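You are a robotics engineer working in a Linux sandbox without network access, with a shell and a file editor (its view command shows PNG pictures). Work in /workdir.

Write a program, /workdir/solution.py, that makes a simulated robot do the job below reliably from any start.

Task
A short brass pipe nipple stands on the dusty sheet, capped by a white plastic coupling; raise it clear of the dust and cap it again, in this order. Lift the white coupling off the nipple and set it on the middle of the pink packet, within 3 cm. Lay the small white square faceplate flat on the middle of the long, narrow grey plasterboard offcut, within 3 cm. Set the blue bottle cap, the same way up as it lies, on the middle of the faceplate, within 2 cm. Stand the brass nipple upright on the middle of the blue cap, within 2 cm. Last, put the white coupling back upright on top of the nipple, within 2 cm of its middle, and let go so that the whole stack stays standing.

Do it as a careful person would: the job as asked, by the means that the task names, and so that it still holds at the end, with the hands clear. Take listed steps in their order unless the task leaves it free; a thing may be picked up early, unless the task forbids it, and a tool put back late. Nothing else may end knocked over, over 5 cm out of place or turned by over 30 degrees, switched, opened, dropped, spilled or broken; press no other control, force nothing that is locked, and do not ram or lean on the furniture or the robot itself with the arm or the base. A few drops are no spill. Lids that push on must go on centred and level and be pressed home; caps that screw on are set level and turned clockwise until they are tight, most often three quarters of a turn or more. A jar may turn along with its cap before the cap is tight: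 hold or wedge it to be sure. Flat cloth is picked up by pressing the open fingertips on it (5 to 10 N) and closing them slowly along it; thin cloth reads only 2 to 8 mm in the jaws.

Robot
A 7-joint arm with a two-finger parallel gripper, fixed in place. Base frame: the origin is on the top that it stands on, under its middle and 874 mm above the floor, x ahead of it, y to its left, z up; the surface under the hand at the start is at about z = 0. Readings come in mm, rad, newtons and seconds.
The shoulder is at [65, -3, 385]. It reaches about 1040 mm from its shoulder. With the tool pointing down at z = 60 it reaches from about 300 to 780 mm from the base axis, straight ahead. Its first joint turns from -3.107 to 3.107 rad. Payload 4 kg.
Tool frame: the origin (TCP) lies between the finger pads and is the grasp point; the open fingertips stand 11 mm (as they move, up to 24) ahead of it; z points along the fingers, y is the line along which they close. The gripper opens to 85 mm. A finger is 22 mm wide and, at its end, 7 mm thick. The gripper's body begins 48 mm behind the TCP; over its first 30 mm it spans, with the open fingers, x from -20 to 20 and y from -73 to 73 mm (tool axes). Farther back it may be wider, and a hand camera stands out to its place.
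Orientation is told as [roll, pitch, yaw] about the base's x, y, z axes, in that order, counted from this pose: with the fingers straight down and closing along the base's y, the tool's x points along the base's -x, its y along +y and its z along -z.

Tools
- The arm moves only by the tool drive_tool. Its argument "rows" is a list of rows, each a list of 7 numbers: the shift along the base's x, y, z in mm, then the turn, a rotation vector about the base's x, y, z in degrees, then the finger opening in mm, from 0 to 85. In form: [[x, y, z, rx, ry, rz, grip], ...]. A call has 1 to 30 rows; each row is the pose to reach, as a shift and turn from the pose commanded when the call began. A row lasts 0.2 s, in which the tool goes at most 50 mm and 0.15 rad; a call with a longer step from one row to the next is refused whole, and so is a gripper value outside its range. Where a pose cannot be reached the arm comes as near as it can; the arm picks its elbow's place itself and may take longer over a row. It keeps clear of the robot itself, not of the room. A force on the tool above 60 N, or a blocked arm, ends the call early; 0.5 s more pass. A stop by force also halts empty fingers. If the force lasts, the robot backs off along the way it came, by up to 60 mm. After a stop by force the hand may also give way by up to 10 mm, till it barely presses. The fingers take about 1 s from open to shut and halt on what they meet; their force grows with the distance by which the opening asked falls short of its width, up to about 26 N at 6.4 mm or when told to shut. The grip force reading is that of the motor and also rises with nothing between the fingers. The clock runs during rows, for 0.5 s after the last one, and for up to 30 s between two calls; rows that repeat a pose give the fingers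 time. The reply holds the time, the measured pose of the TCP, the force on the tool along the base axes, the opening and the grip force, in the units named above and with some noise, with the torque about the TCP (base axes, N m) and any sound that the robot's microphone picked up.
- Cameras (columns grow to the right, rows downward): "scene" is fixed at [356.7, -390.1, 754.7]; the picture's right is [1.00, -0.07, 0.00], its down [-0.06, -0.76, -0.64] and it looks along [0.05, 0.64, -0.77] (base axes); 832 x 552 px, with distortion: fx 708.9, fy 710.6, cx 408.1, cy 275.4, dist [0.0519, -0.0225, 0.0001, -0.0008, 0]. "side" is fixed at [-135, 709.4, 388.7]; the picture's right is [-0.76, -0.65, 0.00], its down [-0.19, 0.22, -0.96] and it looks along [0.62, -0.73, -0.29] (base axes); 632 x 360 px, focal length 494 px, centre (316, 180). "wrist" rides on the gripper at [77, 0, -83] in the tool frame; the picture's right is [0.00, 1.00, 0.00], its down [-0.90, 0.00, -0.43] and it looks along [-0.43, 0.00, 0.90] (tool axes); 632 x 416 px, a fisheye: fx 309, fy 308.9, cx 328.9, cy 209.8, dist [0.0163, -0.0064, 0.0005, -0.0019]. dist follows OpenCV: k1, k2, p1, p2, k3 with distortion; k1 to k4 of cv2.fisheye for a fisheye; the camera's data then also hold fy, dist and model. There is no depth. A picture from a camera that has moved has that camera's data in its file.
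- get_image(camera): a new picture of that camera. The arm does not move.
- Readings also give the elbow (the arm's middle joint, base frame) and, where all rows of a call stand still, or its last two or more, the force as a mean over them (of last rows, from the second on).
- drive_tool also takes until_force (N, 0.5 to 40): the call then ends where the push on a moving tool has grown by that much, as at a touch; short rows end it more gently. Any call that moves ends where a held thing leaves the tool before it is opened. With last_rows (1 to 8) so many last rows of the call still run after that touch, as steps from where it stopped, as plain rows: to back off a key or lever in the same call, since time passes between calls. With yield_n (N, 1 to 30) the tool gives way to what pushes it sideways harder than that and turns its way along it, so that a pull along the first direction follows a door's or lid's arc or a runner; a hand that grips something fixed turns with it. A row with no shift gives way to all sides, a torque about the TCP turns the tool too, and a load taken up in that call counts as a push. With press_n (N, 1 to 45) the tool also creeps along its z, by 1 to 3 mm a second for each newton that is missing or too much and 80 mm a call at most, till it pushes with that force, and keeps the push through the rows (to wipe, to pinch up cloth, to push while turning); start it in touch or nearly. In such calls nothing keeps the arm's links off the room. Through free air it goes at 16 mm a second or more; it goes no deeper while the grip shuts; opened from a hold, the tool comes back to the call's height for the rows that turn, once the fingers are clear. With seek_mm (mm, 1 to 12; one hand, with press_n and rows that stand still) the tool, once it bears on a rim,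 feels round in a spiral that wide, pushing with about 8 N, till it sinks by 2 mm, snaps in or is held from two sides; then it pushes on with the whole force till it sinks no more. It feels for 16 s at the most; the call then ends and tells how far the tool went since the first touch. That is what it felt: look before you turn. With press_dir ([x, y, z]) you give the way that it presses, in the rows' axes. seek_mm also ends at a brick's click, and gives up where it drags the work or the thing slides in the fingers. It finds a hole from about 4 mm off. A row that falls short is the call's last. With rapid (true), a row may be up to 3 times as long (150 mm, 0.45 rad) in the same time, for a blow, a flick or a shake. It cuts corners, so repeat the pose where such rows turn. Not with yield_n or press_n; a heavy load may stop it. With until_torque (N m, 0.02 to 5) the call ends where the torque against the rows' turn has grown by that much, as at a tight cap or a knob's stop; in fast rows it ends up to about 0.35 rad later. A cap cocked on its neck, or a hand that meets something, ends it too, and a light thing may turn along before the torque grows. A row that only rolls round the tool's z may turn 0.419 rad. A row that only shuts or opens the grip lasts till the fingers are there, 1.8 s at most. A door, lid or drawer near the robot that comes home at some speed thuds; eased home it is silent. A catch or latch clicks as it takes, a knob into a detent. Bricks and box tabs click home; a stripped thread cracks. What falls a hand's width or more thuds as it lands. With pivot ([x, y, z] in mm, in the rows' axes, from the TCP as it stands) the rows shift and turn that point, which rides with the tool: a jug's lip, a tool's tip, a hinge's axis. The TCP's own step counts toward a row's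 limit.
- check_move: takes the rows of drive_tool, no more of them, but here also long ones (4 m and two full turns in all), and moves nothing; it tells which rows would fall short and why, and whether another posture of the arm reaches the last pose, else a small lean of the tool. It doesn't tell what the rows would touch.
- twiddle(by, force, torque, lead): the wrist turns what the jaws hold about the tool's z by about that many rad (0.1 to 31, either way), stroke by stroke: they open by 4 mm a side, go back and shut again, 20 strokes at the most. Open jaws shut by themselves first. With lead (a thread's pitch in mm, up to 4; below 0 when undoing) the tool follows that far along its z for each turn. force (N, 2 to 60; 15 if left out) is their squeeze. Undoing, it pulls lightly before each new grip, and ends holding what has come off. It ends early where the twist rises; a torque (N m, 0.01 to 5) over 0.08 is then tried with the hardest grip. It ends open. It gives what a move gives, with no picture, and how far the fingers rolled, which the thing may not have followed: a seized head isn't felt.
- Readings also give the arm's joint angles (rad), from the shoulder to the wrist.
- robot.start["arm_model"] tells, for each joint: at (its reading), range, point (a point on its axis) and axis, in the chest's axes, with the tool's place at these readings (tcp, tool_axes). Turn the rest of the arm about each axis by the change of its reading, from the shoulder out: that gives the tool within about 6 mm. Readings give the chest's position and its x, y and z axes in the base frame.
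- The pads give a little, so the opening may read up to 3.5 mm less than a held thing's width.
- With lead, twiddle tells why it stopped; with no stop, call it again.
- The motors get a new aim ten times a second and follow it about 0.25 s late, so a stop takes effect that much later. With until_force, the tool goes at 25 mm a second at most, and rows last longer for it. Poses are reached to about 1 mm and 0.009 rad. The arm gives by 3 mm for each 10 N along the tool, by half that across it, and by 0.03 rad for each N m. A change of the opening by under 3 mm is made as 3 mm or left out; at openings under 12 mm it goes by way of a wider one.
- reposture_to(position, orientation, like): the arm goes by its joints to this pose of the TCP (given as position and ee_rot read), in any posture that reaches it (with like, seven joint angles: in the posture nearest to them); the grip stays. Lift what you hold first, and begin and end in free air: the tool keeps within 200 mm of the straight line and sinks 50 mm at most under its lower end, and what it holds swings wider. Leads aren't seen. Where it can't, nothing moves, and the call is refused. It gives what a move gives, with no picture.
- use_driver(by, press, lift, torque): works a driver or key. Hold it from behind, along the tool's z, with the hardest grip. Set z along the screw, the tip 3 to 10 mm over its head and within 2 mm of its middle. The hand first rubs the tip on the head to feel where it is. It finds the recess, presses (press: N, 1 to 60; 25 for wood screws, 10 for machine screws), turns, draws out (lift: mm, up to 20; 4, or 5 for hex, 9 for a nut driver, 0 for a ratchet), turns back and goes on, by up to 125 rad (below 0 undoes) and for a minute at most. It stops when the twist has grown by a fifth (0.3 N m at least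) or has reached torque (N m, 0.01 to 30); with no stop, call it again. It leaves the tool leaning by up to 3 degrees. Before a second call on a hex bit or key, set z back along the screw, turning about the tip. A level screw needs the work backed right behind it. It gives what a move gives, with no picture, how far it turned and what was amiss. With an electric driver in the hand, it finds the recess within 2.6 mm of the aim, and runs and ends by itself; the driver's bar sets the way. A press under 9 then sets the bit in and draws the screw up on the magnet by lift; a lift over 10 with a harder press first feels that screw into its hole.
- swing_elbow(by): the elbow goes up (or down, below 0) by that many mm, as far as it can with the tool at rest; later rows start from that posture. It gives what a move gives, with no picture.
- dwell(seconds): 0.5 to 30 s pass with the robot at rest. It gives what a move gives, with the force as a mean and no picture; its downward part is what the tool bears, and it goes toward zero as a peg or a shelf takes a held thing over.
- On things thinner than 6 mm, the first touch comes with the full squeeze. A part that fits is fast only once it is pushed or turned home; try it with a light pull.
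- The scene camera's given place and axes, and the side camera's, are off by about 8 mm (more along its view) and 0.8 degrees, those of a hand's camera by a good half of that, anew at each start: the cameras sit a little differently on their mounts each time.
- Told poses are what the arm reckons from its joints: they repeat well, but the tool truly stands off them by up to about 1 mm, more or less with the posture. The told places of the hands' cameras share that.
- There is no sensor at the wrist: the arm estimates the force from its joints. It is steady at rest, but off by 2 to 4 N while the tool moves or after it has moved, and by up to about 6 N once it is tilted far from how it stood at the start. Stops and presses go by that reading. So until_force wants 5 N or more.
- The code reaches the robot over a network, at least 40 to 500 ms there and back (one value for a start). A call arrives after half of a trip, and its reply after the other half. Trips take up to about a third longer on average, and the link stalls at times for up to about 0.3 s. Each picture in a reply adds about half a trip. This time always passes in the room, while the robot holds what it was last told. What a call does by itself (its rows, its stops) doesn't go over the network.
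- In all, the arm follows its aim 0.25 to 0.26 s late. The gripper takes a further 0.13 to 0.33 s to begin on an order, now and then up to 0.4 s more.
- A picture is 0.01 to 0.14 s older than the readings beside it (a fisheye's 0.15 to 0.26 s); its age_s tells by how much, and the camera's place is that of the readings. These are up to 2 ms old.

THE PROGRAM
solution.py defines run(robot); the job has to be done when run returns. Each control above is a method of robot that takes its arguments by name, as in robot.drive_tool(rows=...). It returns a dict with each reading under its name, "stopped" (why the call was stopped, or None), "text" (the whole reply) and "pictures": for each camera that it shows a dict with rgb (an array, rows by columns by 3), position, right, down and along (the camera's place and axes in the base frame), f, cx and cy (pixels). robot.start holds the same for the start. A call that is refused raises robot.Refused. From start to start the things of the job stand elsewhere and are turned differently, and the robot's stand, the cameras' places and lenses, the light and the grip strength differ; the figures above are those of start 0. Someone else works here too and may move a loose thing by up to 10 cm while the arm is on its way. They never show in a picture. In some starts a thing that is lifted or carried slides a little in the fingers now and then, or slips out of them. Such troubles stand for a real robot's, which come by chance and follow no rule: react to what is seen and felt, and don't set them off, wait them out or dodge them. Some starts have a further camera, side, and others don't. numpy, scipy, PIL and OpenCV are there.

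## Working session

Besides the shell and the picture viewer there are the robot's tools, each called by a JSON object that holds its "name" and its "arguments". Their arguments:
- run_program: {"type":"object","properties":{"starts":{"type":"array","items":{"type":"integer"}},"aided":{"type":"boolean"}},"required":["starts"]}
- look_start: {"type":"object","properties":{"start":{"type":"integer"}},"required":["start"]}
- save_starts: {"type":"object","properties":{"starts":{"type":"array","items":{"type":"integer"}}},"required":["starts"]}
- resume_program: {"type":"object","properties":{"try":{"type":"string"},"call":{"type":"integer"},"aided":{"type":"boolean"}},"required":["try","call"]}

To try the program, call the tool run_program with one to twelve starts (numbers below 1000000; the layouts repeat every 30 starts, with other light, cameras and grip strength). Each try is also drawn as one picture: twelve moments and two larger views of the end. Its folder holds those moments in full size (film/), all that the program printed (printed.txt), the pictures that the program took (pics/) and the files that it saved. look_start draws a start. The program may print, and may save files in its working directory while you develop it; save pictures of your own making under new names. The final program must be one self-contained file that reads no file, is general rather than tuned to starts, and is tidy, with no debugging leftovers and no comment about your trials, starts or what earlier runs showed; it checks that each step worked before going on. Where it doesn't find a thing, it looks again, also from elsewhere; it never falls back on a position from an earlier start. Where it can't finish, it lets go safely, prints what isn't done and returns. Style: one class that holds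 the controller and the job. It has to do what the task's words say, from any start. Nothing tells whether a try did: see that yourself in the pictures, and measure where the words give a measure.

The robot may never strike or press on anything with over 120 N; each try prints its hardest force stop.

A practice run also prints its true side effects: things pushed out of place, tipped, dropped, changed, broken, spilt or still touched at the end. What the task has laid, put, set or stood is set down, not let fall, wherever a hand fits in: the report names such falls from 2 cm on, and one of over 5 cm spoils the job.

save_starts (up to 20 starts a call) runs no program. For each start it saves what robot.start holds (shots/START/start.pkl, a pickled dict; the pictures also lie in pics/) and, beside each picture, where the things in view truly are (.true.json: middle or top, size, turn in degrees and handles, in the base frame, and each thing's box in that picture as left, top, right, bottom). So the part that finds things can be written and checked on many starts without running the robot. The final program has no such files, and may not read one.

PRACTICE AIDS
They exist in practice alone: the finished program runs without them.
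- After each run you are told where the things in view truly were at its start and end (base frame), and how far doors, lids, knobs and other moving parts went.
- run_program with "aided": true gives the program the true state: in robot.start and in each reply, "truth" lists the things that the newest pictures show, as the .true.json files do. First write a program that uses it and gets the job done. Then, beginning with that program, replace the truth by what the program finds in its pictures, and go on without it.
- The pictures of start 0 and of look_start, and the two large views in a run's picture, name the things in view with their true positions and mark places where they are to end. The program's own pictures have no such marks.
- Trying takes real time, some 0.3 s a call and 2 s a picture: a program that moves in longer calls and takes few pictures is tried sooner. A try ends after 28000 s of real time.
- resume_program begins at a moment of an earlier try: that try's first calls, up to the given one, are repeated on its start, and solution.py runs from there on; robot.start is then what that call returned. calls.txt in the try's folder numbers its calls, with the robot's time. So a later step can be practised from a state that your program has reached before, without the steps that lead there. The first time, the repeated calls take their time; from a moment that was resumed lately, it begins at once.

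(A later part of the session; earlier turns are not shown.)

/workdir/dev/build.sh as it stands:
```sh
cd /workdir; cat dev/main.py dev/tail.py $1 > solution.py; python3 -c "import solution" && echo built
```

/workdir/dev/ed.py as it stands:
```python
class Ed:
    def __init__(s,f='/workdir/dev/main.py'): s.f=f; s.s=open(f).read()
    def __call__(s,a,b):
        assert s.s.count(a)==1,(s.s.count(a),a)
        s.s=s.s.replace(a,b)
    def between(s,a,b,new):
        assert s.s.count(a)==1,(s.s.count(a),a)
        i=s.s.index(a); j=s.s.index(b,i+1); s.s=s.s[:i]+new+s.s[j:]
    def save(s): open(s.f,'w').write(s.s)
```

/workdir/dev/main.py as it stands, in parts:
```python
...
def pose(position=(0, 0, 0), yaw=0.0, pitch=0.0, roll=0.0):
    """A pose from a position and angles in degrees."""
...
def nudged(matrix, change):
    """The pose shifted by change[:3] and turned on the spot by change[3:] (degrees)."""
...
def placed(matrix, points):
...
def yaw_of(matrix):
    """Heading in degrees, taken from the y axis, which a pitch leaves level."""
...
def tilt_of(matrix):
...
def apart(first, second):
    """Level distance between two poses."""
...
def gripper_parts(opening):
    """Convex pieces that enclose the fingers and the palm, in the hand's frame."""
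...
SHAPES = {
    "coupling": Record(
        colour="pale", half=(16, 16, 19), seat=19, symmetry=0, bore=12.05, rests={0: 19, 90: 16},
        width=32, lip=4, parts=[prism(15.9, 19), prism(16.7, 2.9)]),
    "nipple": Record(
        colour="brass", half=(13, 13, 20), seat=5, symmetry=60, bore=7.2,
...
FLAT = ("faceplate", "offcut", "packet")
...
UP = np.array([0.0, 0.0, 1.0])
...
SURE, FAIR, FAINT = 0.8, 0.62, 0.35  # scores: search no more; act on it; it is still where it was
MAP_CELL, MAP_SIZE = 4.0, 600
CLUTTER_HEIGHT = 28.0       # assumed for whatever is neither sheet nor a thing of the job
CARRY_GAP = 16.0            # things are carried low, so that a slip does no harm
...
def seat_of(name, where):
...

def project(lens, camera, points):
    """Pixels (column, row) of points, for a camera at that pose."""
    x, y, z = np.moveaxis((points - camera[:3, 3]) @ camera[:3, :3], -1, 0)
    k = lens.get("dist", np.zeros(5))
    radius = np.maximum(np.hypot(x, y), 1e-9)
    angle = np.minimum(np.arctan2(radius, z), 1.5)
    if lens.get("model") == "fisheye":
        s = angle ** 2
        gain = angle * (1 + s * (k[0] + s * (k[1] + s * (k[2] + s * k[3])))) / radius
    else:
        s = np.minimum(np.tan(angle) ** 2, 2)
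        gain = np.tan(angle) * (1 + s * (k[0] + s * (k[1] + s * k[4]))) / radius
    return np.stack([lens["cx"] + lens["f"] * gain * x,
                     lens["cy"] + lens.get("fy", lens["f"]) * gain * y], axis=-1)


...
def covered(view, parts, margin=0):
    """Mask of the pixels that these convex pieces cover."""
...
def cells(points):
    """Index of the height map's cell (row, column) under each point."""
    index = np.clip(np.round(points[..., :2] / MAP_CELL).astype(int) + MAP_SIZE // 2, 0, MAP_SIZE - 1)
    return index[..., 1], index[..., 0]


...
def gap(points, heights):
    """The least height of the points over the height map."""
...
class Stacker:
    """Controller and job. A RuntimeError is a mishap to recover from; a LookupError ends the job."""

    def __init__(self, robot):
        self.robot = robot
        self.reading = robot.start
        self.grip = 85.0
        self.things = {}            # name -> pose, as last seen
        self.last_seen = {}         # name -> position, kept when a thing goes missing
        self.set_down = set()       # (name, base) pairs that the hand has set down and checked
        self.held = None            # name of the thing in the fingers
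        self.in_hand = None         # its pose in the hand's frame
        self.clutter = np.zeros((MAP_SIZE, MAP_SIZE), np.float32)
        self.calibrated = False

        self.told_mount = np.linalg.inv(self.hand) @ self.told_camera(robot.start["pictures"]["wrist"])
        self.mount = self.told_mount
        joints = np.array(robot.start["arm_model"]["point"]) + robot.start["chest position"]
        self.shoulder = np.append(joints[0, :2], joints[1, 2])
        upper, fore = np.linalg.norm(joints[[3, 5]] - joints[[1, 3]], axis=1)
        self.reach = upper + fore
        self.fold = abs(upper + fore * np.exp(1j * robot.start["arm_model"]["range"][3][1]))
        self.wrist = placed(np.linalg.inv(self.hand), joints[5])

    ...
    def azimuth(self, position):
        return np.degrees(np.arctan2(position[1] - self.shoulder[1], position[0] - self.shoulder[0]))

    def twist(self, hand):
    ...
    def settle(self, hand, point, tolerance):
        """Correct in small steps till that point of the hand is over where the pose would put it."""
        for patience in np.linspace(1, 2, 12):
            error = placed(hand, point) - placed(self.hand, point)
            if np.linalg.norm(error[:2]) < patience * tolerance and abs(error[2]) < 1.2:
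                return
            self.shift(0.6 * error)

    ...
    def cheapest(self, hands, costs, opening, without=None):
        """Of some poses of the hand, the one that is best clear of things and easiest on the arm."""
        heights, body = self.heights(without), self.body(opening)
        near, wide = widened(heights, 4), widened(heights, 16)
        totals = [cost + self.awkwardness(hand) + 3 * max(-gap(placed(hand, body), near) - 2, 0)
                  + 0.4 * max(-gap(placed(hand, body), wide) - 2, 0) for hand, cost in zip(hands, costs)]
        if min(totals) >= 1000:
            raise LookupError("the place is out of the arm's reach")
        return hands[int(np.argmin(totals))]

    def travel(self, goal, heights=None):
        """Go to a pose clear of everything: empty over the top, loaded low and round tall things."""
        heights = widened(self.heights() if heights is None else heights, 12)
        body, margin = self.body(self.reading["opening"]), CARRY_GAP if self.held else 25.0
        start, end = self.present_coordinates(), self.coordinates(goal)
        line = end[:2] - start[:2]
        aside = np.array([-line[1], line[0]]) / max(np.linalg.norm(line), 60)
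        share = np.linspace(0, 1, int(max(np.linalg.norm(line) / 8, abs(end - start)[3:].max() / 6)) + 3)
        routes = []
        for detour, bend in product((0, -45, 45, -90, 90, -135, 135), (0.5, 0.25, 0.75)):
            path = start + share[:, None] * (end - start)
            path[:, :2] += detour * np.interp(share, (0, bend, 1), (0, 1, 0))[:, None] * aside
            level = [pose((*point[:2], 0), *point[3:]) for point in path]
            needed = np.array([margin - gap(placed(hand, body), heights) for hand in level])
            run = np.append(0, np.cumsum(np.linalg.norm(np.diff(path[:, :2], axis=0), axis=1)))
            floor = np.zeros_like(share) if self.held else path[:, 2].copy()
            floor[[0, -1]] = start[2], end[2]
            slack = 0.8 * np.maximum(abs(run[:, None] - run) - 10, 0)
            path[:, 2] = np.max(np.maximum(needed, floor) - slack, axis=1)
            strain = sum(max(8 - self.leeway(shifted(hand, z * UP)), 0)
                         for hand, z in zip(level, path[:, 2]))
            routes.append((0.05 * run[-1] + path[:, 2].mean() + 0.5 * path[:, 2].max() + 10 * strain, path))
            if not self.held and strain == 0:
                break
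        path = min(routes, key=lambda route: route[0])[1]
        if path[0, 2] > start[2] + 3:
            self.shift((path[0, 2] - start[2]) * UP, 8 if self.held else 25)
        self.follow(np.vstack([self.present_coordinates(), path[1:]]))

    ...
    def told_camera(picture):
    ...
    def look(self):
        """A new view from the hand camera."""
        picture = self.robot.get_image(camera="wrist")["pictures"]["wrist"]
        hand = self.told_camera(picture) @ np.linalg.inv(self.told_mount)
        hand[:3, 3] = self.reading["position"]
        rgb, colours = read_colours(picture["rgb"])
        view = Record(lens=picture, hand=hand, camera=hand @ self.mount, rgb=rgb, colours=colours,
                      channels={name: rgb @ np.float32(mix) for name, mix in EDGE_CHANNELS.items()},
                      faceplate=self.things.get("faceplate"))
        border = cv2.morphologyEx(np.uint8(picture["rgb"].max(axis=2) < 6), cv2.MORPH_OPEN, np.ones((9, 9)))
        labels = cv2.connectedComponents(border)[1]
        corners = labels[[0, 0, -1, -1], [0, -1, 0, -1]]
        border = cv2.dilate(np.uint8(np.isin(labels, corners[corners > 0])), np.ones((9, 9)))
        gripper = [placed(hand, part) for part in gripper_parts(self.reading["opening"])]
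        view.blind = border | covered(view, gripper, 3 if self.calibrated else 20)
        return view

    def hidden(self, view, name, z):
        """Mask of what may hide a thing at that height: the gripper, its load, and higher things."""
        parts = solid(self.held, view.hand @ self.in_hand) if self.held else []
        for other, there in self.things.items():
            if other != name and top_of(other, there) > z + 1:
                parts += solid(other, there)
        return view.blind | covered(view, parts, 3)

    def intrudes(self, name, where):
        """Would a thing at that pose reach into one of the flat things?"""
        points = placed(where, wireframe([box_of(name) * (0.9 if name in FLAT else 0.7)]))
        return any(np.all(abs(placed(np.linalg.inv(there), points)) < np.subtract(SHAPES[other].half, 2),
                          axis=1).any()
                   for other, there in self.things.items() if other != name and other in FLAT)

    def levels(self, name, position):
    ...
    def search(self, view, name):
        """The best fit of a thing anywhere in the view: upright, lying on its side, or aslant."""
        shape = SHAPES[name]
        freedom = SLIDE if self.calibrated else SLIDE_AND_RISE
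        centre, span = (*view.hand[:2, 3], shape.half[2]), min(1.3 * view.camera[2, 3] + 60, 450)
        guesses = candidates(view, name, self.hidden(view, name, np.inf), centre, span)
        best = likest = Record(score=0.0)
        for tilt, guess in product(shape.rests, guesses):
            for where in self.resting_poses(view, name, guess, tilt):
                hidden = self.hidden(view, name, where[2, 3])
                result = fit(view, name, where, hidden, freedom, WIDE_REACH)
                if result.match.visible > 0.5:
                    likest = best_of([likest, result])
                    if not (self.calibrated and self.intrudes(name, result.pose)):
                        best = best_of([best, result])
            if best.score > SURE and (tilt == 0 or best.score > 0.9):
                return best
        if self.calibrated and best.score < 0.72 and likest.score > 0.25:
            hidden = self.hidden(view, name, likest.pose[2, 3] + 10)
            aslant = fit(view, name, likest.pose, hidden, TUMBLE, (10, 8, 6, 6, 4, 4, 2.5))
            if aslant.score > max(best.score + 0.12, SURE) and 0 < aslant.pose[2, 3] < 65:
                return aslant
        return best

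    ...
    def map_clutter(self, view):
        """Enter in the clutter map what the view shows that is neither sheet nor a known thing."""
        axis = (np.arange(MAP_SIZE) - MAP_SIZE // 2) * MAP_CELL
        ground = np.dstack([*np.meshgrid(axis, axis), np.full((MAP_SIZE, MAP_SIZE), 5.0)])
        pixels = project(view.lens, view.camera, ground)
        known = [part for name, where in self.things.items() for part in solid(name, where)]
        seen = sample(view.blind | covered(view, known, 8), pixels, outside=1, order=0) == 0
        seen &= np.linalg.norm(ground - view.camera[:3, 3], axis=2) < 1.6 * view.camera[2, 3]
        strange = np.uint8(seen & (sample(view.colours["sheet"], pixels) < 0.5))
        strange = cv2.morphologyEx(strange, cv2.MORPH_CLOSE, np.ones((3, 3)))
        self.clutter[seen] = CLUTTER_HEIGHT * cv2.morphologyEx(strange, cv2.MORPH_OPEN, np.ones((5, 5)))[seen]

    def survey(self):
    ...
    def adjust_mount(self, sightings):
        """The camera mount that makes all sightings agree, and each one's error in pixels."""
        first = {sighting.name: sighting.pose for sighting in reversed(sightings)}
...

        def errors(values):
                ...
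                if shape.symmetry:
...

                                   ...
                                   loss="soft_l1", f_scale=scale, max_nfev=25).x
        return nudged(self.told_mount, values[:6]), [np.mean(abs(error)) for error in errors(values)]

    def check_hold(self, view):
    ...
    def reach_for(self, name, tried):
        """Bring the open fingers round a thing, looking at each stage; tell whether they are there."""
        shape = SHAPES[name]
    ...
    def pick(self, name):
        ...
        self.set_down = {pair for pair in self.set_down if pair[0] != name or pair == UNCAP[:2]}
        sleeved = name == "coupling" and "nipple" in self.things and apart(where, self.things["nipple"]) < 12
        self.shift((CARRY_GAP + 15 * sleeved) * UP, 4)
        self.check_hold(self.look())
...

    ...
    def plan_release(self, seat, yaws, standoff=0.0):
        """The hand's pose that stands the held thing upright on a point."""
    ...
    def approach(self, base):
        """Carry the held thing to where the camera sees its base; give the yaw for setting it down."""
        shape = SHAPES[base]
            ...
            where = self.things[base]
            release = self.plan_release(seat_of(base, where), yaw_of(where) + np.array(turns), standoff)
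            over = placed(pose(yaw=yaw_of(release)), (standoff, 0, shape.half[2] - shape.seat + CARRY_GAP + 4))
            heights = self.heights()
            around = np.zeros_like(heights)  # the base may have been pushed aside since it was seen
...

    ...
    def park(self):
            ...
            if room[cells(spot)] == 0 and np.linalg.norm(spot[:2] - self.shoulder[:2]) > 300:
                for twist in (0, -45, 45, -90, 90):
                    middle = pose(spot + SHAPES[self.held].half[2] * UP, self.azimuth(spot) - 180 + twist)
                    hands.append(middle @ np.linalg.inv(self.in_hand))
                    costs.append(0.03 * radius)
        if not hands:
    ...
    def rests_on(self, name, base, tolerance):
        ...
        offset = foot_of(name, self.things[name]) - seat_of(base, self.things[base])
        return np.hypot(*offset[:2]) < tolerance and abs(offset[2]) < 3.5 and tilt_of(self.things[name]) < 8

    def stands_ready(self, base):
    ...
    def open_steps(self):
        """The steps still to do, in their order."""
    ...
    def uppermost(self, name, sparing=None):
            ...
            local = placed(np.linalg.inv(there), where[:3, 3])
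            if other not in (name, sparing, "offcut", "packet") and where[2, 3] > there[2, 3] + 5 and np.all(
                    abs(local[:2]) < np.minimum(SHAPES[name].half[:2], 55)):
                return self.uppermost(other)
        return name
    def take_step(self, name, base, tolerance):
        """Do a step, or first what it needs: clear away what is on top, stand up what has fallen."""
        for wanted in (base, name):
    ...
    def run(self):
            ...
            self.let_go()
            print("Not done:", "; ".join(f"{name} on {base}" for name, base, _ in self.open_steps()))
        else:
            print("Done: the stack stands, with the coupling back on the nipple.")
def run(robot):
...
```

```bash
cd /workdir/dev && python3 - <<'E'
from ed import Ed
e=Ed()
e('if best.score > SURE and (tilt == 0 or best.score > 0.9):','if best.score > (0.9 if tilt else SURE):')
e('''    index = np.clip(np.round(points[..., :2] / MAP_CELL).astype(int) + MAP_SIZE // 2, 0, MAP_SIZE - 1)
''','''    index = np.round(points[..., :2] / MAP_CELL).astype(int) + MAP_SIZE // 2
    index = np.clip(index, 0, MAP_SIZE - 1)
''')
e('"""Controller and job. A RuntimeError is a mishap to recover from; a LookupError ends the job."""','"""Controller and job. A RuntimeError is a mishap to recover from; a LookupError ends it."""')
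e('''        self.told_mount = np.linalg.inv(self.hand) @ self.told_camera(robot.start["pictures"]["wrist"])
        self.mount = self.told_mount
''','''        camera = self.told_camera(robot.start["pictures"]["wrist"])
        self.mount = self.told_mount = np.linalg.inv(self.hand) @ camera
''')
e('''        return np.degrees(np.arctan2(position[1] - self.shoulder[1], position[0] - self.shoulder[0]))
''','''        x, y = position[:2] - self.shoulder[:2]
        return np.degrees(np.arctan2(y, x))
''')
e('"""Correct in small steps till that point of the hand is over where the pose would put it."""','"""Correct in small steps till that point of the hand is where the pose would put it."""')
e('"""Of some poses of the hand, the one that is best clear of things and easiest on the arm."""','"""Of some poses of the hand, the one best clear of things and easiest on the arm."""')
e('''                  + 0.4 * max(-gap(placed(hand, body), wide) - 2, 0) for hand, cost in zip(hands, costs)]
''','''                  + 0.4 * max(-gap(placed(hand, body), wide) - 2, 0)
                  for hand, cost in zip(hands, costs)]
''')
e('"""Go to a pose clear of everything: empty over the top, loaded low and round tall things."""','"""Go to a pose clear of everything: empty over the top, loaded low, round tall things."""')
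e('''        share = np.linspace(0, 1, int(max(np.linalg.norm(line) / 8, abs(end - start)[3:].max() / 6)) + 3)
''','''        count = int(max(np.linalg.norm(line) / 8, abs(end - start)[3:].max() / 6)) + 3
        share = np.linspace(0, 1, count)
''')
e('''            routes.append((0.05 * run[-1] + path[:, 2].mean() + 0.5 * path[:, 2].max() + 10 * strain, path))
''','''            cost = 0.05 * run[-1] + path[:, 2].mean() + 0.5 * path[:, 2].max() + 10 * strain
            routes.append((cost, path))
''')
e('''        border = cv2.morphologyEx(np.uint8(picture["rgb"].max(axis=2) < 6), cv2.MORPH_OPEN, np.ones((9, 9)))
        labels = cv2.connectedComponents(border)[1]
        corners = labels[[0, 0, -1, -1], [0, -1, 0, -1]]
        border = cv2.dilate(np.uint8(np.isin(labels, corners[corners > 0])), np.ones((9, 9)))
        gripper = [placed(hand, part) for part in gripper_parts(self.reading["opening"])]
        view.blind = border | covered(view, gripper, 3 if self.calibrated else 20)
''','''        gripper = [placed(hand, part) for part in gripper_parts(self.reading["opening"])]
        margin = 3 if self.calibrated else 20
        view.blind = black_corners(picture["rgb"]) | covered(view, gripper, margin)
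''')
e('''def project(lens, camera, points):''','''def black_corners(rgb):
    """Mask of the picture's corners that lie outside the fisheye's circle."""
    black = cv2.morphologyEx(np.uint8(rgb.max(axis=2) < 6), cv2.MORPH_OPEN, np.ones((9, 9)))
    labels = cv2.connectedComponents(black)[1]
    corners = labels[[0, 0, -1, -1], [0, -1, 0, -1]]
    return cv2.dilate(np.uint8(np.isin(labels, corners[corners > 0])), np.ones((9, 9)))


def project(lens, camera, points):''')
e('"""Mask of what may hide a thing at that height: the gripper, its load, and higher things."""','"""Mask of what may hide a thing at that height: the gripper, its load, higher things."""')
e('''        return any(np.all(abs(placed(np.linalg.inv(there), points)) < np.subtract(SHAPES[other].half, 2),
                          axis=1).any()
                   for other, there in self.things.items() if other != name and other in FLAT)
''','''        for other, there in self.things.items():
            depths = SHAPES[other].half - abs(placed(np.linalg.inv(there), points))
            if other != name and other in FLAT and depths.min(axis=1).max() > 2:
                return True
        return False
''')
e('''        self.clutter[seen] = CLUTTER_HEIGHT * cv2.morphologyEx(strange, cv2.MORPH_OPEN, np.ones((5, 5)))[seen]
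''','''        strange = cv2.morphologyEx(strange, cv2.MORPH_OPEN, np.ones((5, 5)))
        self.clutter[seen] = CLUTTER_HEIGHT * strange[seen]
''')
e('''        return nudged(self.told_mount, values[:6]), [np.mean(abs(error)) for error in errors(values)]
''','''        return nudged(self.told_mount, values[:6]), [abs(error).mean() for error in errors(values)]
''')
e('"""Bring the open fingers round a thing, looking at each stage; tell whether they are there."""','"""Bring the open fingers round a thing, looking at each stage; tell whether that worked."""')
e('''        sleeved = name == "coupling" and "nipple" in self.things and apart(where, self.things["nipple"]) < 12
''','''        sleeved = (name == "coupling" and "nipple" in self.things
                   and apart(where, self.things["nipple"]) < 12)
''')
e('"""Carry the held thing to where the camera sees its base; give the yaw for setting it down."""','"""Carry the held thing to where the camera sees its base; give the yaw to set it down."""')
e('''            release = self.plan_release(seat_of(base, where), yaw_of(where) + np.array(turns), standoff)
            over = placed(pose(yaw=yaw_of(release)), (standoff, 0, shape.half[2] - shape.seat + CARRY_GAP + 4))
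''','''            yaws = yaw_of(where) + np.array(turns)
            release = self.plan_release(seat_of(base, where), yaws, standoff)
            rise = shape.half[2] - shape.seat + CARRY_GAP + 4
            over = placed(pose(yaw=yaw_of(release)), (standoff, 0, rise))
''')
e('''                for twist in (0, -45, 45, -90, 90):
                    middle = pose(spot + SHAPES[self.held].half[2] * UP, self.azimuth(spot) - 180 + twist)
                    hands.append(middle @ np.linalg.inv(self.in_hand))
''','''                middle = spot + SHAPES[self.held].half[2] * UP
                for yaw in self.azimuth(spot) - 180 + np.array([0, -45, 45, -90, 90]):
                    hands.append(pose(middle, yaw) @ np.linalg.inv(self.in_hand))
''')
e('''        return np.hypot(*offset[:2]) < tolerance and abs(offset[2]) < 3.5 and tilt_of(self.things[name]) < 8
''','''        return (np.hypot(*offset[:2]) < tolerance and abs(offset[2]) < 3.5
                and tilt_of(self.things[name]) < 8)
''')
e('''            if other not in (name, sparing, "offcut", "packet") and where[2, 3] > there[2, 3] + 5 and np.all(
                    abs(local[:2]) < np.minimum(SHAPES[name].half[:2], 55)):
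''','''            over = local[2] > 5 and np.all(abs(local[:2]) < np.minimum(SHAPES[name].half[:2], 55))
            if over and other not in (name, sparing, "offcut", "packet"):
''')
e('"""Do a step, or first what it needs: clear away what is on top, stand up what has fallen."""','"""Do a step, or first what it needs: clear what is on top, stand up what has fallen."""')
e('''            print("Not done:", "; ".join(f"{name} on {base}" for name, base, _ in self.open_steps()))
''','''            steps = [f"{name} on {base}" for name, base, _ in self.open_steps()]
            print(f"Not done: {'; '.join(steps)}.")
''')
e.save()
E
awk 'length>100 {print NR": "$0}' main.py; grep -n "def uppermost" -A12 main.py; grep -n "azimuth(" main.py
```

```text
1068:    def uppermost(self, name, sparing=None):
1069-        """The topmost of the things that lie on a thing, or the thing itself if it is bare."""
1070-        there = self.things[name]
1071-        for other, where in self.things.items():
1072-            local = placed(np.linalg.inv(there), where[:3, 3])
1073-            over = local[2] > 5 and np.all(abs(local[:2]) < np.minimum(SHAPES[name].half[:2], 55))
1074-            if over and other not in (name, sparing, "offcut", "packet"):
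1075-                return self.uppermost(other)
1076-        return name
1077-
1078-    def take_step(self, name, base, tolerance):
1079-        """Do a step, or first what it needs: clear what is on top, stand up what has fallen."""
1080-        for wanted in (base, name):
419:    def azimuth(self, position):
425:        return wrapped(yaw_of(hand) - self.azimuth(hand[:3, 3]) + 180)
434:        outward = pose(yaw=self.azimuth(hand[:3, 3]))[:3, 0]
474:        yaw = self.azimuth(hand[:3, 3]) - 180 + self.twist(hand)
481:            wound = self.azimuth(now) - 180 + joints[6]
580:        hand = pose((*position[:2], z), self.azimuth(position) - 180 + twist)
586:        heading = np.radians(self.azimuth(self.hand[:3, 3]))
784:            self.hover(centre + aside * pose(yaw=self.azimuth(centre) + twist)[:3, 1], z, twist)
1030:                for yaw in self.azimuth(spot) - 180 + np.array([0, -45, 45, -90, 90]):
```

```bash
cd /workdir/dev && python3 - <<'E'
from ed import Ed
e=Ed()
e('''            over = local[2] > 5 and np.all(abs(local[:2]) < np.minimum(SHAPES[name].half[:2], 55))
            if over and other not in (name, sparing, "offcut", "packet"):
''','''            within = np.all(abs(local) < (*np.minimum(SHAPES[name].half[:2], 55), 90))
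            higher = where[2, 3] > there[2, 3] + 5
            if within and higher and other not in (name, sparing, "offcut", "packet"):
''')
e.save()
E
timeout 560 python3 t7.py 010_start7,010_start10,010_start13,009_start10 60 2>&1 | tail -40
```

```text
('hold', 'cap') 16 [0.89 0.89 0.9  1.  ]
('hold', 'coupling') 30 [0.45 0.61 0.78 0.88]
('hold', 'faceplate') 16 [0.87 0.89 0.94 0.95]
('hold', 'nipple') 18 [0.64 0.74 0.93 0.96]
('spot', 'cap') 33 [0.91 0.92 0.95 0.98]
('spot', 'coupling') 57 [0.42 0.42 0.67 0.86]
('spot', 'faceplate') 33 [0.86 0.87 0.92 0.99]
('spot', 'nipple') 29 [0.66 0.71 0.82 0.94]
('spot', 'offcut') 17 [0.98 0.99 0.99 1.  ]
('spot', 'packet') 15 [0.89 0.89 0.9  0.92]
009_start10 46 spot coupling old 0.65 new 0.67 [1.4 0.4 1. ] tilt 90/90 1.4s
009_start10 47 spot coupling old 0.00 new 0.44 [2.2 0.1 1. ] tilt 90/90 0.9s
009_start10 50 spot coupling old 0.65 new 0.65 [1.7 0.5 1. ] tilt 90/90 1.1s
009_start10 51 spot coupling old 0.00 new 0.42 [2.2 0.  1. ] tilt 90/90 0.9s
009_start10 54 spot coupling old 0.63 new 0.64 [1.2 0.4 1. ] tilt 90/90 1.3s
009_start10 55 spot coupling old 0.00 new 0.44 [ 1.9 -0.   1. ] tilt 90/90 0.8s
009_start10 58 spot coupling old 0.65 new 0.68 [1.5 0.4 1. ] tilt 90/90 1.4s
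009_start10 59 spot coupling old 0.00 new 0.42 [ 2.2 -0.   1. ] tilt 90/90 0.9s
010_start10 44 spot coupling old 0.74 new 0.74 [ 9.1 56.9 -3.5] tilt 90/0 1.1s
010_start10 49 hold coupling old 0.45 new 0.45 [1.3 0.3 0.6] tilt 0/0 0.2s
010_start7 36 spot nipple old 0.74 new 0.92 [ 0.4  0.1 -0.4] tilt 74/106 0.3s
010_start7 37 spot nipple old 0.80 new 0.80 [-0.1  0.3 -3. ] tilt 90/106 1.0s
010_start7 38 spot nipple old 0.67 new 0.75 [ 0.5 -0.1 -0.4] tilt 74/106 1.1s
010_start7 39 spot nipple old 0.58 new 0.66 [ 0.5 -0.3 -0.4] tilt 74/106 1.0s
010_start7 40 hold nipple old 0.64 new 0.64 [ 1.4  0.  -2.6] tilt 90/106 0.1s
```

```bash
cd /workdir && sh dev/build.sh
```

```text
built
```

{"name": "run_program", "arguments": {"starts": [114,115,116,117,118,119,120,121,122,123,124,125], "aided": false}}

```text
start 114: the program ran to its end; ended at 202 s after 127 calls; force stops 0; side effects: none; picture: runs/011_start114/film.png
truly, at the start (base frame, mm): white pipe coupling middle [750.0, 220.0, 44.0], turned 180.0 degrees; wall plug packet middle [570.0, -12.0, 10.0], turned -69.0 degrees; blank faceplate middle [421.0, -62.0, 5.0], turned 65.0 degrees; plasterboard offcut middle [385.0, 122.0, 6.0], turned -180.0 degrees; bottle cap middle [685.0, 106.0, 9.0], turned -179.0 degrees; brass nipple middle [750.0, 220.0, 20.0], turned 180.0 degrees; red-tipped batten middle [400.0, 412.0, 29.0], turned -159.0 degrees; plaster flake middle [160.0, 120.0, 3.0], turned -71.0 degrees; plaster flake middle [240.0, 19.0, 3.0], turned -113.0 degrees
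truly, at the end (base frame, mm): white pipe coupling middle [386.0, 124.0, 84.0], turned -149.0 degrees; wall plug packet middle [570.0, -12.0, 10.0], turned -69.0 degrees; blank faceplate middle [385.0, 122.0, 17.0], turned 0.0 degrees; plasterboard offcut middle [385.0, 122.0, 6.0], turned -180.0 degrees; bottle cap middle [386.0, 122.0, 30.0], turned -178.0 degrees; brass nipple middle [386.0, 123.0, 59.0], turned -165.0 degrees; plaster flake middle [240.0, 19.0, 3.0], turned -113.0 degrees; plaster flake middle [160.0, 120.0, 3.0], turned -71.0 degrees; red-tipped batten middle [400.0, 412.0, 29.0], turned -159.0 degrees
Done: the stack stands, with the coupling back on the nipple.

start 115: the program ran to its end; ended at 215 s after 128 calls; force stops 0; side effects: none; picture: runs/011_start115/film.png
truly, at the start (base frame, mm): white pipe coupling middle [750.0, 220.0, 44.0], turned 180.0 degrees; wall plug packet middle [670.0, 18.0, 10.0], turned 116.0 degrees; blank faceplate middle [403.0, -6.0, 5.0], turned -84.0 degrees; plasterboard offcut middle [348.0, 149.0, 6.0], turned 151.0 degrees; bottle cap middle [674.0, 173.0, 9.0], turned -78.0 degrees; brass nipple middle [750.0, 220.0, 20.0], turned 180.0 degrees; red-tipped batten middle [400.0, 412.0, 29.0], turned -159.0 degrees; plaster flake middle [160.0, 120.0, 3.0], turned -71.0 degrees; plaster flake middle [240.0, 19.0, 3.0], turned -113.0 degrees; black pipe socket middle [124.0, 545.0, 29.0], turned 180.0 degrees
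truly, at the end (base frame, mm): white pipe coupling middle [346.0, 150.0, 84.0], turned -131.0 degrees; wall plug packet middle [670.0, 18.0, 10.0], turned 116.0 degrees; blank faceplate middle [348.0, 149.0, 17.0], turned -118.0 degrees; plasterboard offcut middle [348.0, 149.0, 6.0], turned 151.0 degrees; bottle cap middle [348.0, 149.0, 30.0], turned -60.0 degrees; brass nipple middle [348.0, 150.0, 59.0], turned -162.0 degrees; plaster flake middle [240.0, 19.0, 3.0], turned -113.0 degrees; plaster flake middle [160.0, 120.0, 3.0], turned -71.0 degrees; red-tipped batten middle [400.0, 412.0, 29.0], turned -159.0 degrees
Done: the stack stands, with the coupling back on the nipple.

start 116: the program ran to its end; ended at 234 s after 132 calls; force stops 0; side effects: none; picture: runs/011_start116/film.png
truly, at the start (base frame, mm): white pipe coupling middle [750.0, 220.0, 44.0], turned 180.0 degrees; wall plug packet middle [621.0, -25.0, 10.0], turned -177.0 degrees; blank faceplate middle [470.0, 15.0, 5.0], turned -91.0 degrees; plasterboard offcut middle [480.0, 220.0, 6.0], turned 180.0 degrees; bottle cap middle [712.0, 76.0, 9.0], turned -100.0 degrees; brass nipple middle [750.0, 220.0, 20.0], turned 180.0 degrees
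truly, at the end (base frame, mm): white pipe coupling middle [483.0, 219.0, 84.0], turned 115.0 degrees; wall plug packet middle [621.0, -25.0, 10.0], turned -177.0 degrees; blank faceplate middle [481.0, 220.0, 17.0], turned -90.0 degrees; plasterboard offcut middle [480.0, 220.0, 6.0], turned -180.0 degrees; bottle cap middle [482.0, 220.0, 30.0], turned -71.0 degrees; brass nipple middle [483.0, 220.0, 59.0], turned -150.0 degrees; red-tipped batten middle [400.0, 413.0, 29.0], turned -159.0 degrees; plaster flake middle [240.0, 19.0, 3.0], turned -113.0 degrees; plaster flake middle [160.0, 120.0, 3.0], turned -71.0 degrees
truly, parts that move: moisture meter switch turns from 0 (shut) to 90 (open) degrees: 0 at the start, 0 to 0 on the way, 0 at the end; far right hatch screw slides from 0 (shut) to 16 (open) mm: 0 at the start, 0 to 0 on the way, 0 at the end
Done: the stack stands, with the coupling back on the nipple.

start 117: the program ran to its end; ended at 254 s after 131 calls; force stops 0; side effects: none; picture: runs/011_start117/film.png
truly, at the start (base frame, mm): white pipe coupling middle [750.0, 220.0, 44.0], turned 180.0 degrees; wall plug packet middle [489.0, 41.0, 10.0], turned -17.0 degrees; blank faceplate middle [359.0, 49.0, 5.0], turned -24.0 degrees; plasterboard offcut middle [507.0, 176.0, 6.0], turned -178.0 degrees; bottle cap middle [674.0, 142.0, 9.0], turned 119.0 degrees; brass nipple middle [750.0, 220.0, 20.0], turned 180.0 degrees; red-tipped batten middle [400.0, 412.0, 29.0], turned -159.0 degrees; plaster flake middle [160.0, 120.0, 3.0], turned -71.0 degrees; black waste pipe middle [423.0, 697.0, 36.0], turned 180.0 degrees; plaster flake middle [240.0, 19.0, 3.0], turned -113.0 degrees; black pipe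 socket middle [124.0, 545.0, 29.0], turned 180.0 degrees
truly, at the end (base frame, mm): white pipe coupling middle [506.0, 177.0, 84.0], turned -117.0 degrees; wall plug packet middle [489.0, 41.0, 10.0], turned -17.0 degrees; blank faceplate middle [508.0, 177.0, 17.0], turned 2.0 degrees; plasterboard offcut middle [507.0, 176.0, 6.0], turned -178.0 degrees; bottle cap middle [508.0, 177.0, 30.0], turned 121.0 degrees; brass nipple middle [507.0, 177.0, 59.0], turned -163.0 degrees; red-tipped batten middle [400.0, 412.0, 29.0], turned -159.0 degrees; plaster flake middle [240.0, 19.0, 3.0], turned -113.0 degrees; plaster flake middle [160.0, 120.0, 3.0], turned -71.0 degrees; work gloves middle [903.0, 40.0, 13.0], turned 0.0 degrees
truly, parts that move: moisture meter switch turns from 0 (shut) to 90 (open) degrees: 0 at the start, 0 to 0 on the way, 0 at the end
Done: the stack stands, with the coupling back on the nipple.

start 118: the program ran to its end; ended at 241 s after 145 calls; force stops 0; side effects: none; picture: runs/011_start118/film.png
truly, at the start (base frame, mm): white pipe coupling middle [700.0, 220.0, 44.0], turned 180.0 degrees; wall plug packet middle [589.0, 18.0, 10.0], turned 41.0 degrees; blank faceplate middle [415.0, -31.0, 5.0], turned -71.0 degrees; plasterboard offcut middle [339.0, 101.0, 6.0], turned 23.0 degrees; bottle cap middle [644.0, 177.0, 9.0], turned -130.0 degrees; brass nipple middle [700.0, 220.0, 20.0], turned 180.0 degrees
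truly, at the end (base frame, mm): white pipe coupling middle [338.0, 101.0, 84.0], turned 154.0 degrees; wall plug packet middle [589.0, 18.0, 10.0], turned 42.0 degrees; blank faceplate middle [338.0, 101.0, 17.0], turned -67.0 degrees; plasterboard offcut middle [339.0, 101.0, 6.0], turned 23.0 degrees; bottle cap middle [338.0, 101.0, 30.0], turned -123.0 degrees; brass nipple middle [338.0, 101.0, 59.0], turned -157.0 degrees; plaster flake middle [190.0, 19.0, 3.0], turned -113.0 degrees; plaster flake middle [110.0, 120.0, 3.0], turned -71.0 degrees; red-tipped batten middle [350.0, 412.0, 29.0], turned -159.0 degrees
Trying again: the faceplate slipped out of the fingers.
Done: the stack stands, with the coupling back on the nipple.

start 119: the program ran to its end; ended at 200 s after 128 calls; force stops 0; side effects: none; picture: runs/011_start119/film.png
truly, at the start (base frame, mm): white pipe coupling middle [700.0, 220.0, 44.0], turned 180.0 degrees; wall plug packet middle [539.0, -59.0, 10.0], turned 106.0 degrees; blank faceplate middle [364.0, -28.0, 5.0], turned -70.0 degrees; plasterboard offcut middle [374.0, 125.0, 6.0], turned -113.0 degrees; bottle cap middle [476.0, 107.0, 9.0], turned -14.0 degrees; brass nipple middle [700.0, 220.0, 20.0], turned 180.0 degrees; plaster flake middle [190.0, 19.0, 3.0], turned -113.0 degrees
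truly, at the end (base frame, mm): white pipe coupling middle [375.0, 125.0, 84.0], turned -157.0 degrees; wall plug packet middle [539.0, -59.0, 10.0], turned 106.0 degrees; blank faceplate middle [374.0, 126.0, 17.0], turned -23.0 degrees; plasterboard offcut middle [374.0, 125.0, 6.0], turned -113.0 degrees; bottle cap middle [375.0, 125.0, 30.0], turned -7.0 degrees; brass nipple middle [375.0, 125.0, 59.0], turned -157.0 degrees; plaster flake middle [190.0, 19.0, 3.0], turned -113.0 degrees; plaster flake middle [110.0, 120.0, 3.0], turned -71.0 degrees; red-tipped batten middle [350.0, 413.0, 29.0], turned -159.0 degrees
Done: the stack stands, with the coupling back on the nipple.

start 120: the program ran to its end; ended at 205 s after 134 calls; force stops 0; side effects: none; picture: runs/011_start120/film.png
truly, at the start (base frame, mm): white pipe coupling middle [750.0, 220.0, 44.0], turned 180.0 degrees; wall plug packet middle [638.0, 8.0, 10.0], turned -45.0 degrees; blank faceplate middle [365.0, 26.0, 5.0], turned 109.0 degrees; plasterboard offcut middle [326.0, 142.0, 6.0], turned -169.0 degrees; bottle cap middle [668.0, 186.0, 9.0], turned -163.0 degrees; brass nipple middle [750.0, 220.0, 20.0], turned 180.0 degrees; plaster flake middle [240.0, 19.0, 3.0], turned -113.0 degrees
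truly, at the end (base frame, mm): white pipe coupling middle [328.0, 142.0, 84.0], turned -118.0 degrees; wall plug packet middle [638.0, 8.0, 10.0], turned -45.0 degrees; blank faceplate middle [327.0, 142.0, 17.0], turned 101.0 degrees; plasterboard offcut middle [326.0, 142.0, 6.0], turned -169.0 degrees; bottle cap middle [328.0, 142.0, 30.0], turned -153.0 degrees; brass nipple middle [327.0, 142.0, 59.0], turned 160.0 degrees; plaster flake middle [240.0, 19.0, 3.0], turned -113.0 degrees; plaster flake middle [160.0, 120.0, 3.0], turned -71.0 degrees; red-tipped batten middle [400.0, 413.0, 29.0], turned -159.0 degrees; plaster flake middle [-90.0, 129.0, 3.0], turned 88.0 degrees
Done: the stack stands, with the coupling back on the nipple.

start 121: the program ran to its end; ended at 258 s after 169 calls; force stops 0; side effects: none; picture: runs/011_start121/film.png
truly, at the start (base frame, mm): white pipe coupling middle [750.0, 220.0, 44.0], turned 180.0 degrees; wall plug packet middle [643.0, -28.0, 10.0], turned 173.0 degrees; blank faceplate middle [444.0, 68.0, 5.0], turned -57.0 degrees; plasterboard offcut middle [480.0, 220.0, 6.0], turned 180.0 degrees; bottle cap middle [650.0, 98.0, 9.0], turned 176.0 degrees; brass nipple middle [750.0, 220.0, 20.0], turned 180.0 degrees
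truly, at the end (base frame, mm): white pipe coupling middle [481.0, 220.0, 84.0], turned -76.0 degrees; wall plug packet middle [644.0, -28.0, 10.0], turned 173.0 degrees; blank faceplate middle [480.0, 220.0, 17.0], turned -90.0 degrees; plasterboard offcut middle [480.0, 220.0, 6.0], turned -180.0 degrees; bottle cap middle [482.0, 220.0, 30.0], turned 145.0 degrees; brass nipple middle [481.0, 220.0, 59.0], turned -150.0 degrees; red-tipped batten middle [400.0, 413.0, 29.0], turned -159.0 degrees; plaster flake middle [240.0, 19.0, 3.0], turned -113.0 degrees; plaster flake middle [160.0, 120.0, 3.0], turned -71.0 degrees
Done: the stack stands, with the coupling back on the nipple.

start 122: the program ran to its end; ended at 257 s after 130 calls; force stops 0; side effects: none; picture: runs/011_start122/film.png
truly, at the start (base frame, mm): white pipe coupling middle [750.0, 220.0, 44.0], turned 180.0 degrees; wall plug packet middle [637.0, 83.0, 10.0], turned -166.0 degrees; blank faceplate middle [444.0, 24.0, 5.0], turned 29.0 degrees; plasterboard offcut middle [480.0, 220.0, 6.0], turned 180.0 degrees; bottle cap middle [511.0, 123.0, 9.0], turned -123.0 degrees; brass nipple middle [750.0, 220.0, 20.0], turned 180.0 degrees; plaster flake middle [240.0, 19.0, 3.0], turned -113.0 degrees
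truly, at the end (base frame, mm): white pipe coupling middle [479.0, 220.0, 84.0], turned 104.0 degrees; wall plug packet middle [637.0, 83.0, 10.0], turned -166.0 degrees; blank faceplate middle [479.0, 219.0, 17.0], turned 0.0 degrees; plasterboard offcut middle [480.0, 220.0, 6.0], turned 180.0 degrees; bottle cap middle [480.0, 220.0, 30.0], turned -152.0 degrees; brass nipple middle [479.0, 220.0, 59.0], turned -152.0 degrees; red-tipped batten middle [400.0, 412.0, 29.0], turned -159.0 degrees; plaster flake middle [240.0, 19.0, 3.0], turned -113.0 degrees; plaster flake middle [160.0, 120.0, 3.0], turned -71.0 degrees
Done: the stack stands, with the coupling back on the nipple.

start 123: the program ran to its end; ended at 202 s after 128 calls; force stops 0; side effects: none; picture: runs/011_start123/film.png
truly, at the start (base frame, mm): white pipe coupling middle [750.0, 220.0, 44.0], turned 180.0 degrees; wall plug packet middle [576.0, -47.0, 10.0], turned -4.0 degrees; blank faceplate middle [454.0, 23.0, 5.0], turned -107.0 degrees; plasterboard offcut middle [385.0, 138.0, 6.0], turned -179.0 degrees; bottle cap middle [592.0, 145.0, 9.0], turned -121.0 degrees; brass nipple middle [750.0, 220.0, 20.0], turned 180.0 degrees; red-tipped batten middle [400.0, 412.0, 29.0], turned -159.0 degrees
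truly, at the end (base frame, mm): white pipe coupling middle [385.0, 137.0, 84.0], turned 92.0 degrees; wall plug packet middle [576.0, -47.0, 10.0], turned -4.0 degrees; blank faceplate middle [386.0, 138.0, 17.0], turned -89.0 degrees; plasterboard offcut middle [385.0, 138.0, 6.0], turned -179.0 degrees; bottle cap middle [386.0, 137.0, 30.0], turned -119.0 degrees; brass nipple middle [386.0, 137.0, 59.0], turned -164.0 degrees; plaster flake middle [240.0, 19.0, 3.0], turned -113.0 degrees; plaster flake middle [160.0, 120.0, 3.0], turned -71.0 degrees; red-tipped batten middle [400.0, 412.0, 29.0], turned -159.0 degrees
Done: the stack stands, with the coupling back on the nipple.

start 124: the program ran to its end; ended at 249 s after 139 calls; force stops 0; side effects: none; picture: runs/011_start124/film.png
truly, at the start (base frame, mm): white pipe coupling middle [750.0, 220.0, 44.0], turned 180.0 degrees; wall plug packet middle [506.0, -51.0, 10.0], turned -35.0 degrees; blank faceplate middle [367.0, 8.0, 5.0], turned 83.0 degrees; plasterboard offcut middle [480.0, 220.0, 6.0], turned 180.0 degrees; bottle cap middle [633.0, 188.0, 9.0], turned -106.0 degrees; brass nipple middle [750.0, 220.0, 20.0], turned 180.0 degrees; red-tipped batten middle [400.0, 412.0, 29.0], turned -159.0 degrees; plaster flake middle [240.0, 19.0, 3.0], turned -113.0 degrees
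truly, at the end (base frame, mm): white pipe coupling middle [483.0, 223.0, 84.0], turned -104.0 degrees; wall plug packet middle [506.0, -51.0, 10.0], turned -35.0 degrees; blank faceplate middle [481.0, 221.0, 17.0], turned 90.0 degrees; plasterboard offcut middle [480.0, 220.0, 6.0], turned 180.0 degrees; bottle cap middle [482.0, 221.0, 30.0], turned -92.0 degrees; brass nipple middle [483.0, 222.0, 59.0], turned -150.0 degrees; red-tipped batten middle [400.0, 412.0, 29.0], turned -159.0 degrees; plaster flake middle [240.0, 19.0, 3.0], turned -113.0 degrees; plaster flake middle [160.0, 120.0, 3.0], turned -71.0 degrees
Done: the stack stands, with the coupling back on the nipple.

start 125: the program ran to its end; ended at 253 s after 126 calls; force stops 0; side effects: none; picture: runs/011_start125/film.png
truly, at the start (base frame, mm): white pipe coupling middle [750.0, 220.0, 44.0], turned 180.0 degrees; wall plug packet middle [585.0, -37.0, 10.0], turned -139.0 degrees; blank faceplate middle [391.0, -41.0, 5.0], turned 81.0 degrees; plasterboard offcut middle [439.0, 149.0, 6.0], turned 18.0 degrees; bottle cap middle [683.0, 190.0, 9.0], turned -73.0 degrees; brass nipple middle [750.0, 220.0, 20.0], turned 180.0 degrees; red-tipped batten middle [400.0, 412.0, 29.0], turned -159.0 degrees; plaster flake middle [240.0, 19.0, 3.0], turned -113.0 degrees
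truly, at the end (base frame, mm): white pipe coupling middle [440.0, 149.0, 84.0], turned 139.0 degrees; wall plug packet middle [585.0, -37.0, 10.0], turned -139.0 degrees; blank faceplate middle [439.0, 149.0, 17.0], turned 18.0 degrees; plasterboard offcut middle [439.0, 149.0, 6.0], turned 18.0 degrees; bottle cap middle [440.0, 149.0, 30.0], turned -70.0 degrees; brass nipple middle [440.0, 149.0, 59.0], turned -162.0 degrees; plaster flake middle [240.0, 19.0, 3.0], turned -113.0 degrees; red-tipped batten middle [400.0, 412.0, 29.0], turned -159.0 degrees; plaster flake middle [160.0, 120.0, 3.0], turned -71.0 degrees
truly, parts that move: moisture meter switch turns from 0 (shut) to 90 (open) degrees: 0 at the start, 0 to 0 on the way, 0 at the end
Done: the stack stands, with the coupling back on the nipple.
```

```bash
cd /workdir && python3 dev/chk.py 011 0.72 14 | grep -v " mount " ; awk '$1>=120 && $1<=200' runs/011_start121/out.txt | grep -v " drive " | cut -c1-150
```

```text
== 011_start114
  61.6    hold 13 coupling [0.26 1.13 -9.62] tilt 3.7 score 0.71
  82.4    hold 18 faceplate [0.45 1.10 -8.37] tilt 0.0 score 0.71
    202.3 real 1069 cpu 11 median err 
== 011_start115
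    214.9 real 1063 cpu 9 median err 
== 011_start116
    233.7 real 1205 cpu 8 median err 
== 011_start117
    253.1 real 1268 cpu 8 median err 
== 011_start118
  92.2 ! pick RuntimeError('the faceplate slipped out of the fingers')
  92.2 # recover 1
  98.2 # find faceplate
    240.3 real 1179 cpu 8 median err 
== 011_start119
    199.6 real 1070 cpu 9 median err 
== 011_start120
  59.8    hold 13 coupling [0.23 0.02 -8.96] tilt 4.2 score 0.67
    204.8 real 1132 cpu 8 median err 
== 011_start121
  60.4    hold 11 coupling [2.43 -0.17 -13.78] tilt 3.8 score 0.60
  62.5    hold 12 coupling [2.42 -0.19 -13.78] tilt 3.8 score 0.60
  67.7 ! lower False
  72.3    hold 14 coupling [2.43 -0.19 -13.75] tilt 3.8 score 0.60
  74.4    hold 15 coupling [2.52 -0.20 -13.94] tilt 3.8 score 0.61
  79.6 ! lower False
  84.5    hold 17 coupling [2.42 -0.19 -13.76] tilt 3.8 score 0.60
  86.5    hold 18 coupling [2.51 -0.19 -13.93] tilt 3.8 score 0.60
  91.8 ! lower False
  96.5    hold 20 coupling [2.42 -0.20 -13.77] tilt 3.8 score 0.60
  98.5    hold 21 coupling [2.45 -0.20 -13.81] tilt 3.8 score 0.60
 103.9 ! lower False
 108.5    hold 23 coupling [2.45 -0.18 -13.80] tilt 3.8 score 0.60
 110.6    hold 24 coupling [2.44 -0.17 -13.78] tilt 3.8 score 0.60
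    258.1 real 1243 cpu 11 median err 
== 011_start122
    256.5 real 1224 cpu 9 median err 
== 011_start123
    201.9 real 1113 cpu 8 median err 
== 011_start124
  61.4    hold 11 coupling [-0.23 0.17 -9.82] tilt 3.8 score 0.61
  64.0    hold 12 coupling [-0.30 0.15 -9.74] tilt 3.8 score 0.62
  69.3    hold 13 coupling [0.51 0.03 -10.38] tilt 3.8 score 0.62
    248.6 real 1243 cpu 11 median err 
== 011_start125
    252.7 real 1234 cpu 9 median err 
 120.4  look 26
 120.4    spot 26 coupling [643.9 -25.9 39.0] yaw -96.8 tilt 0 score 0.88 vis 1.00  0.0s
 120.4    spot 26 packet [643.0 -28.4 10.0] yaw 82.8 tilt 0 score 0.95 vis 1.00  0.0s
 120.4 # pick faceplate
 120.4 # reach_for faceplate
 125.3  look 27
 125.3    spot 27 faceplate [443.5 67.8 4.5] yaw 33.1 tilt 0 score 0.96 vis 1.00  0.0s
 129.1  look 28
 129.1    spot 28 faceplate [443.4 67.6 4.5] yaw 33.1 tilt 0 score 0.88 vis 1.00  0.0s
 136.6  look 29
 136.6    spot 29 faceplate [443.3 67.6 4.5] yaw 33.1 tilt 0 score 0.78 vis 0.85  0.1s
 140.1  look 30
 140.1    hold 30 faceplate [0.01 -0.14 -7.02] tilt 0.0 score 0.91 
 140.1 # place offcut 15
 140.1 # approach offcut
 144.6  look 31
 144.6    hold 31 faceplate [0.04 -0.10 -6.96] tilt 0.0 score 0.90 
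 144.6    spot 31 offcut [480.2 219.2 6.2] yaw 0.1 tilt 0 score 0.99 vis 0.42  0.0s
 146.5  look 32
 146.5    hold 32 faceplate [0.05 -0.10 -7.02] tilt 0.0 score 0.91 
 146.5    spot 32 offcut [479.9 219.4 6.2] yaw -0.2 tilt 0 score 0.98 vis 0.56  0.0s
 148.4 # lower 4.0
 150.4  look 33
 150.4    hold 33 faceplate [0.09 -0.10 -7.04] tilt 0.0 score 0.91 
 150.4 # release
 153.9  look 34
 153.9    spot 34 faceplate [480.0 219.7 17.0] yaw 179.5 tilt 0 score 0.98 vis 1.00  0.0s
 153.9    spot 34 offcut [480.1 219.8 6.2] yaw -0.2 tilt 0 score 0.99 vis 0.61  0.0s
 153.9 # pick cap
 153.9 # reach_for cap
 159.4  look 35
 159.4    spot 35 cap [649.5 97.5 9.0] yaw 0.8 tilt 0 score 0.98 vis 1.00  0.0s
 163.1  look 36
 163.1    spot 36 cap [649.5 97.8 9.0] yaw 2.4 tilt 0 score 0.97 vis 1.00  0.0s
 165.2  look 37
 165.2    spot 37 cap [649.7 97.9 9.0] yaw 2.5 tilt 0 score 0.93 vis 1.00  0.0s
 168.7  look 38
 168.7    hold 38 cap [-0.69 -0.27 -15.04] tilt 0.3 score 1.00 
 168.7 # place faceplate 12
 168.7 # approach faceplate
 174.2  look 39
 174.2    hold 39 cap [-0.28 -0.28 -15.37] tilt 0.3 score 1.00 
 174.2    spot 39 faceplate [480.4 219.7 17.0] yaw 179.6 tilt 0 score 1.00 vis 0.83  0.0s
 176.3  look 40
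 176.3    hold 40 cap [-0.32 -0.23 -15.41] tilt 0.3 score 0.98 
 176.3    spot 40 faceplate [479.8 219.9 17.0] yaw 179.5 tilt 0 score 0.99 vis 0.62  0.0s
 178.2 # lower 4.0
 180.7  look 41
 180.7    hold 41 cap [-0.74 -0.25 -15.23] tilt 0.3 score 0.98 
 180.7 # release
 184.5  look 42
 184.5    spot 42 cap [481.2 219.7 30.5] yaw -150.5 tilt 0 score 1.00 vis 1.00  0.0s
 184.5    spot 42 faceplate [480.1 220.0 17.0] yaw 179.5 tilt 0 score 1.00 vis 1.00  0.0s
 184.5 # pick nipple
 184.5 # reach_for nipple
 189.2  look 43
 189.2    spot 43 nipple [750.0 219.7 20.0] yaw 29.2 tilt 0 score 1.00 vis 1.00  0.0s
 193.7  look 44
 193.7    spot 44 nipple [750.4 219.8 20.0] yaw 30.4 tilt 0 score 0.97 vis 1.00  0.0s
 197.0  look 45
 197.0    spot 45 nipple [750.6 219.6 20.0] yaw 30.1 tilt 0 score 0.87 vis 1.00  0.0s
```

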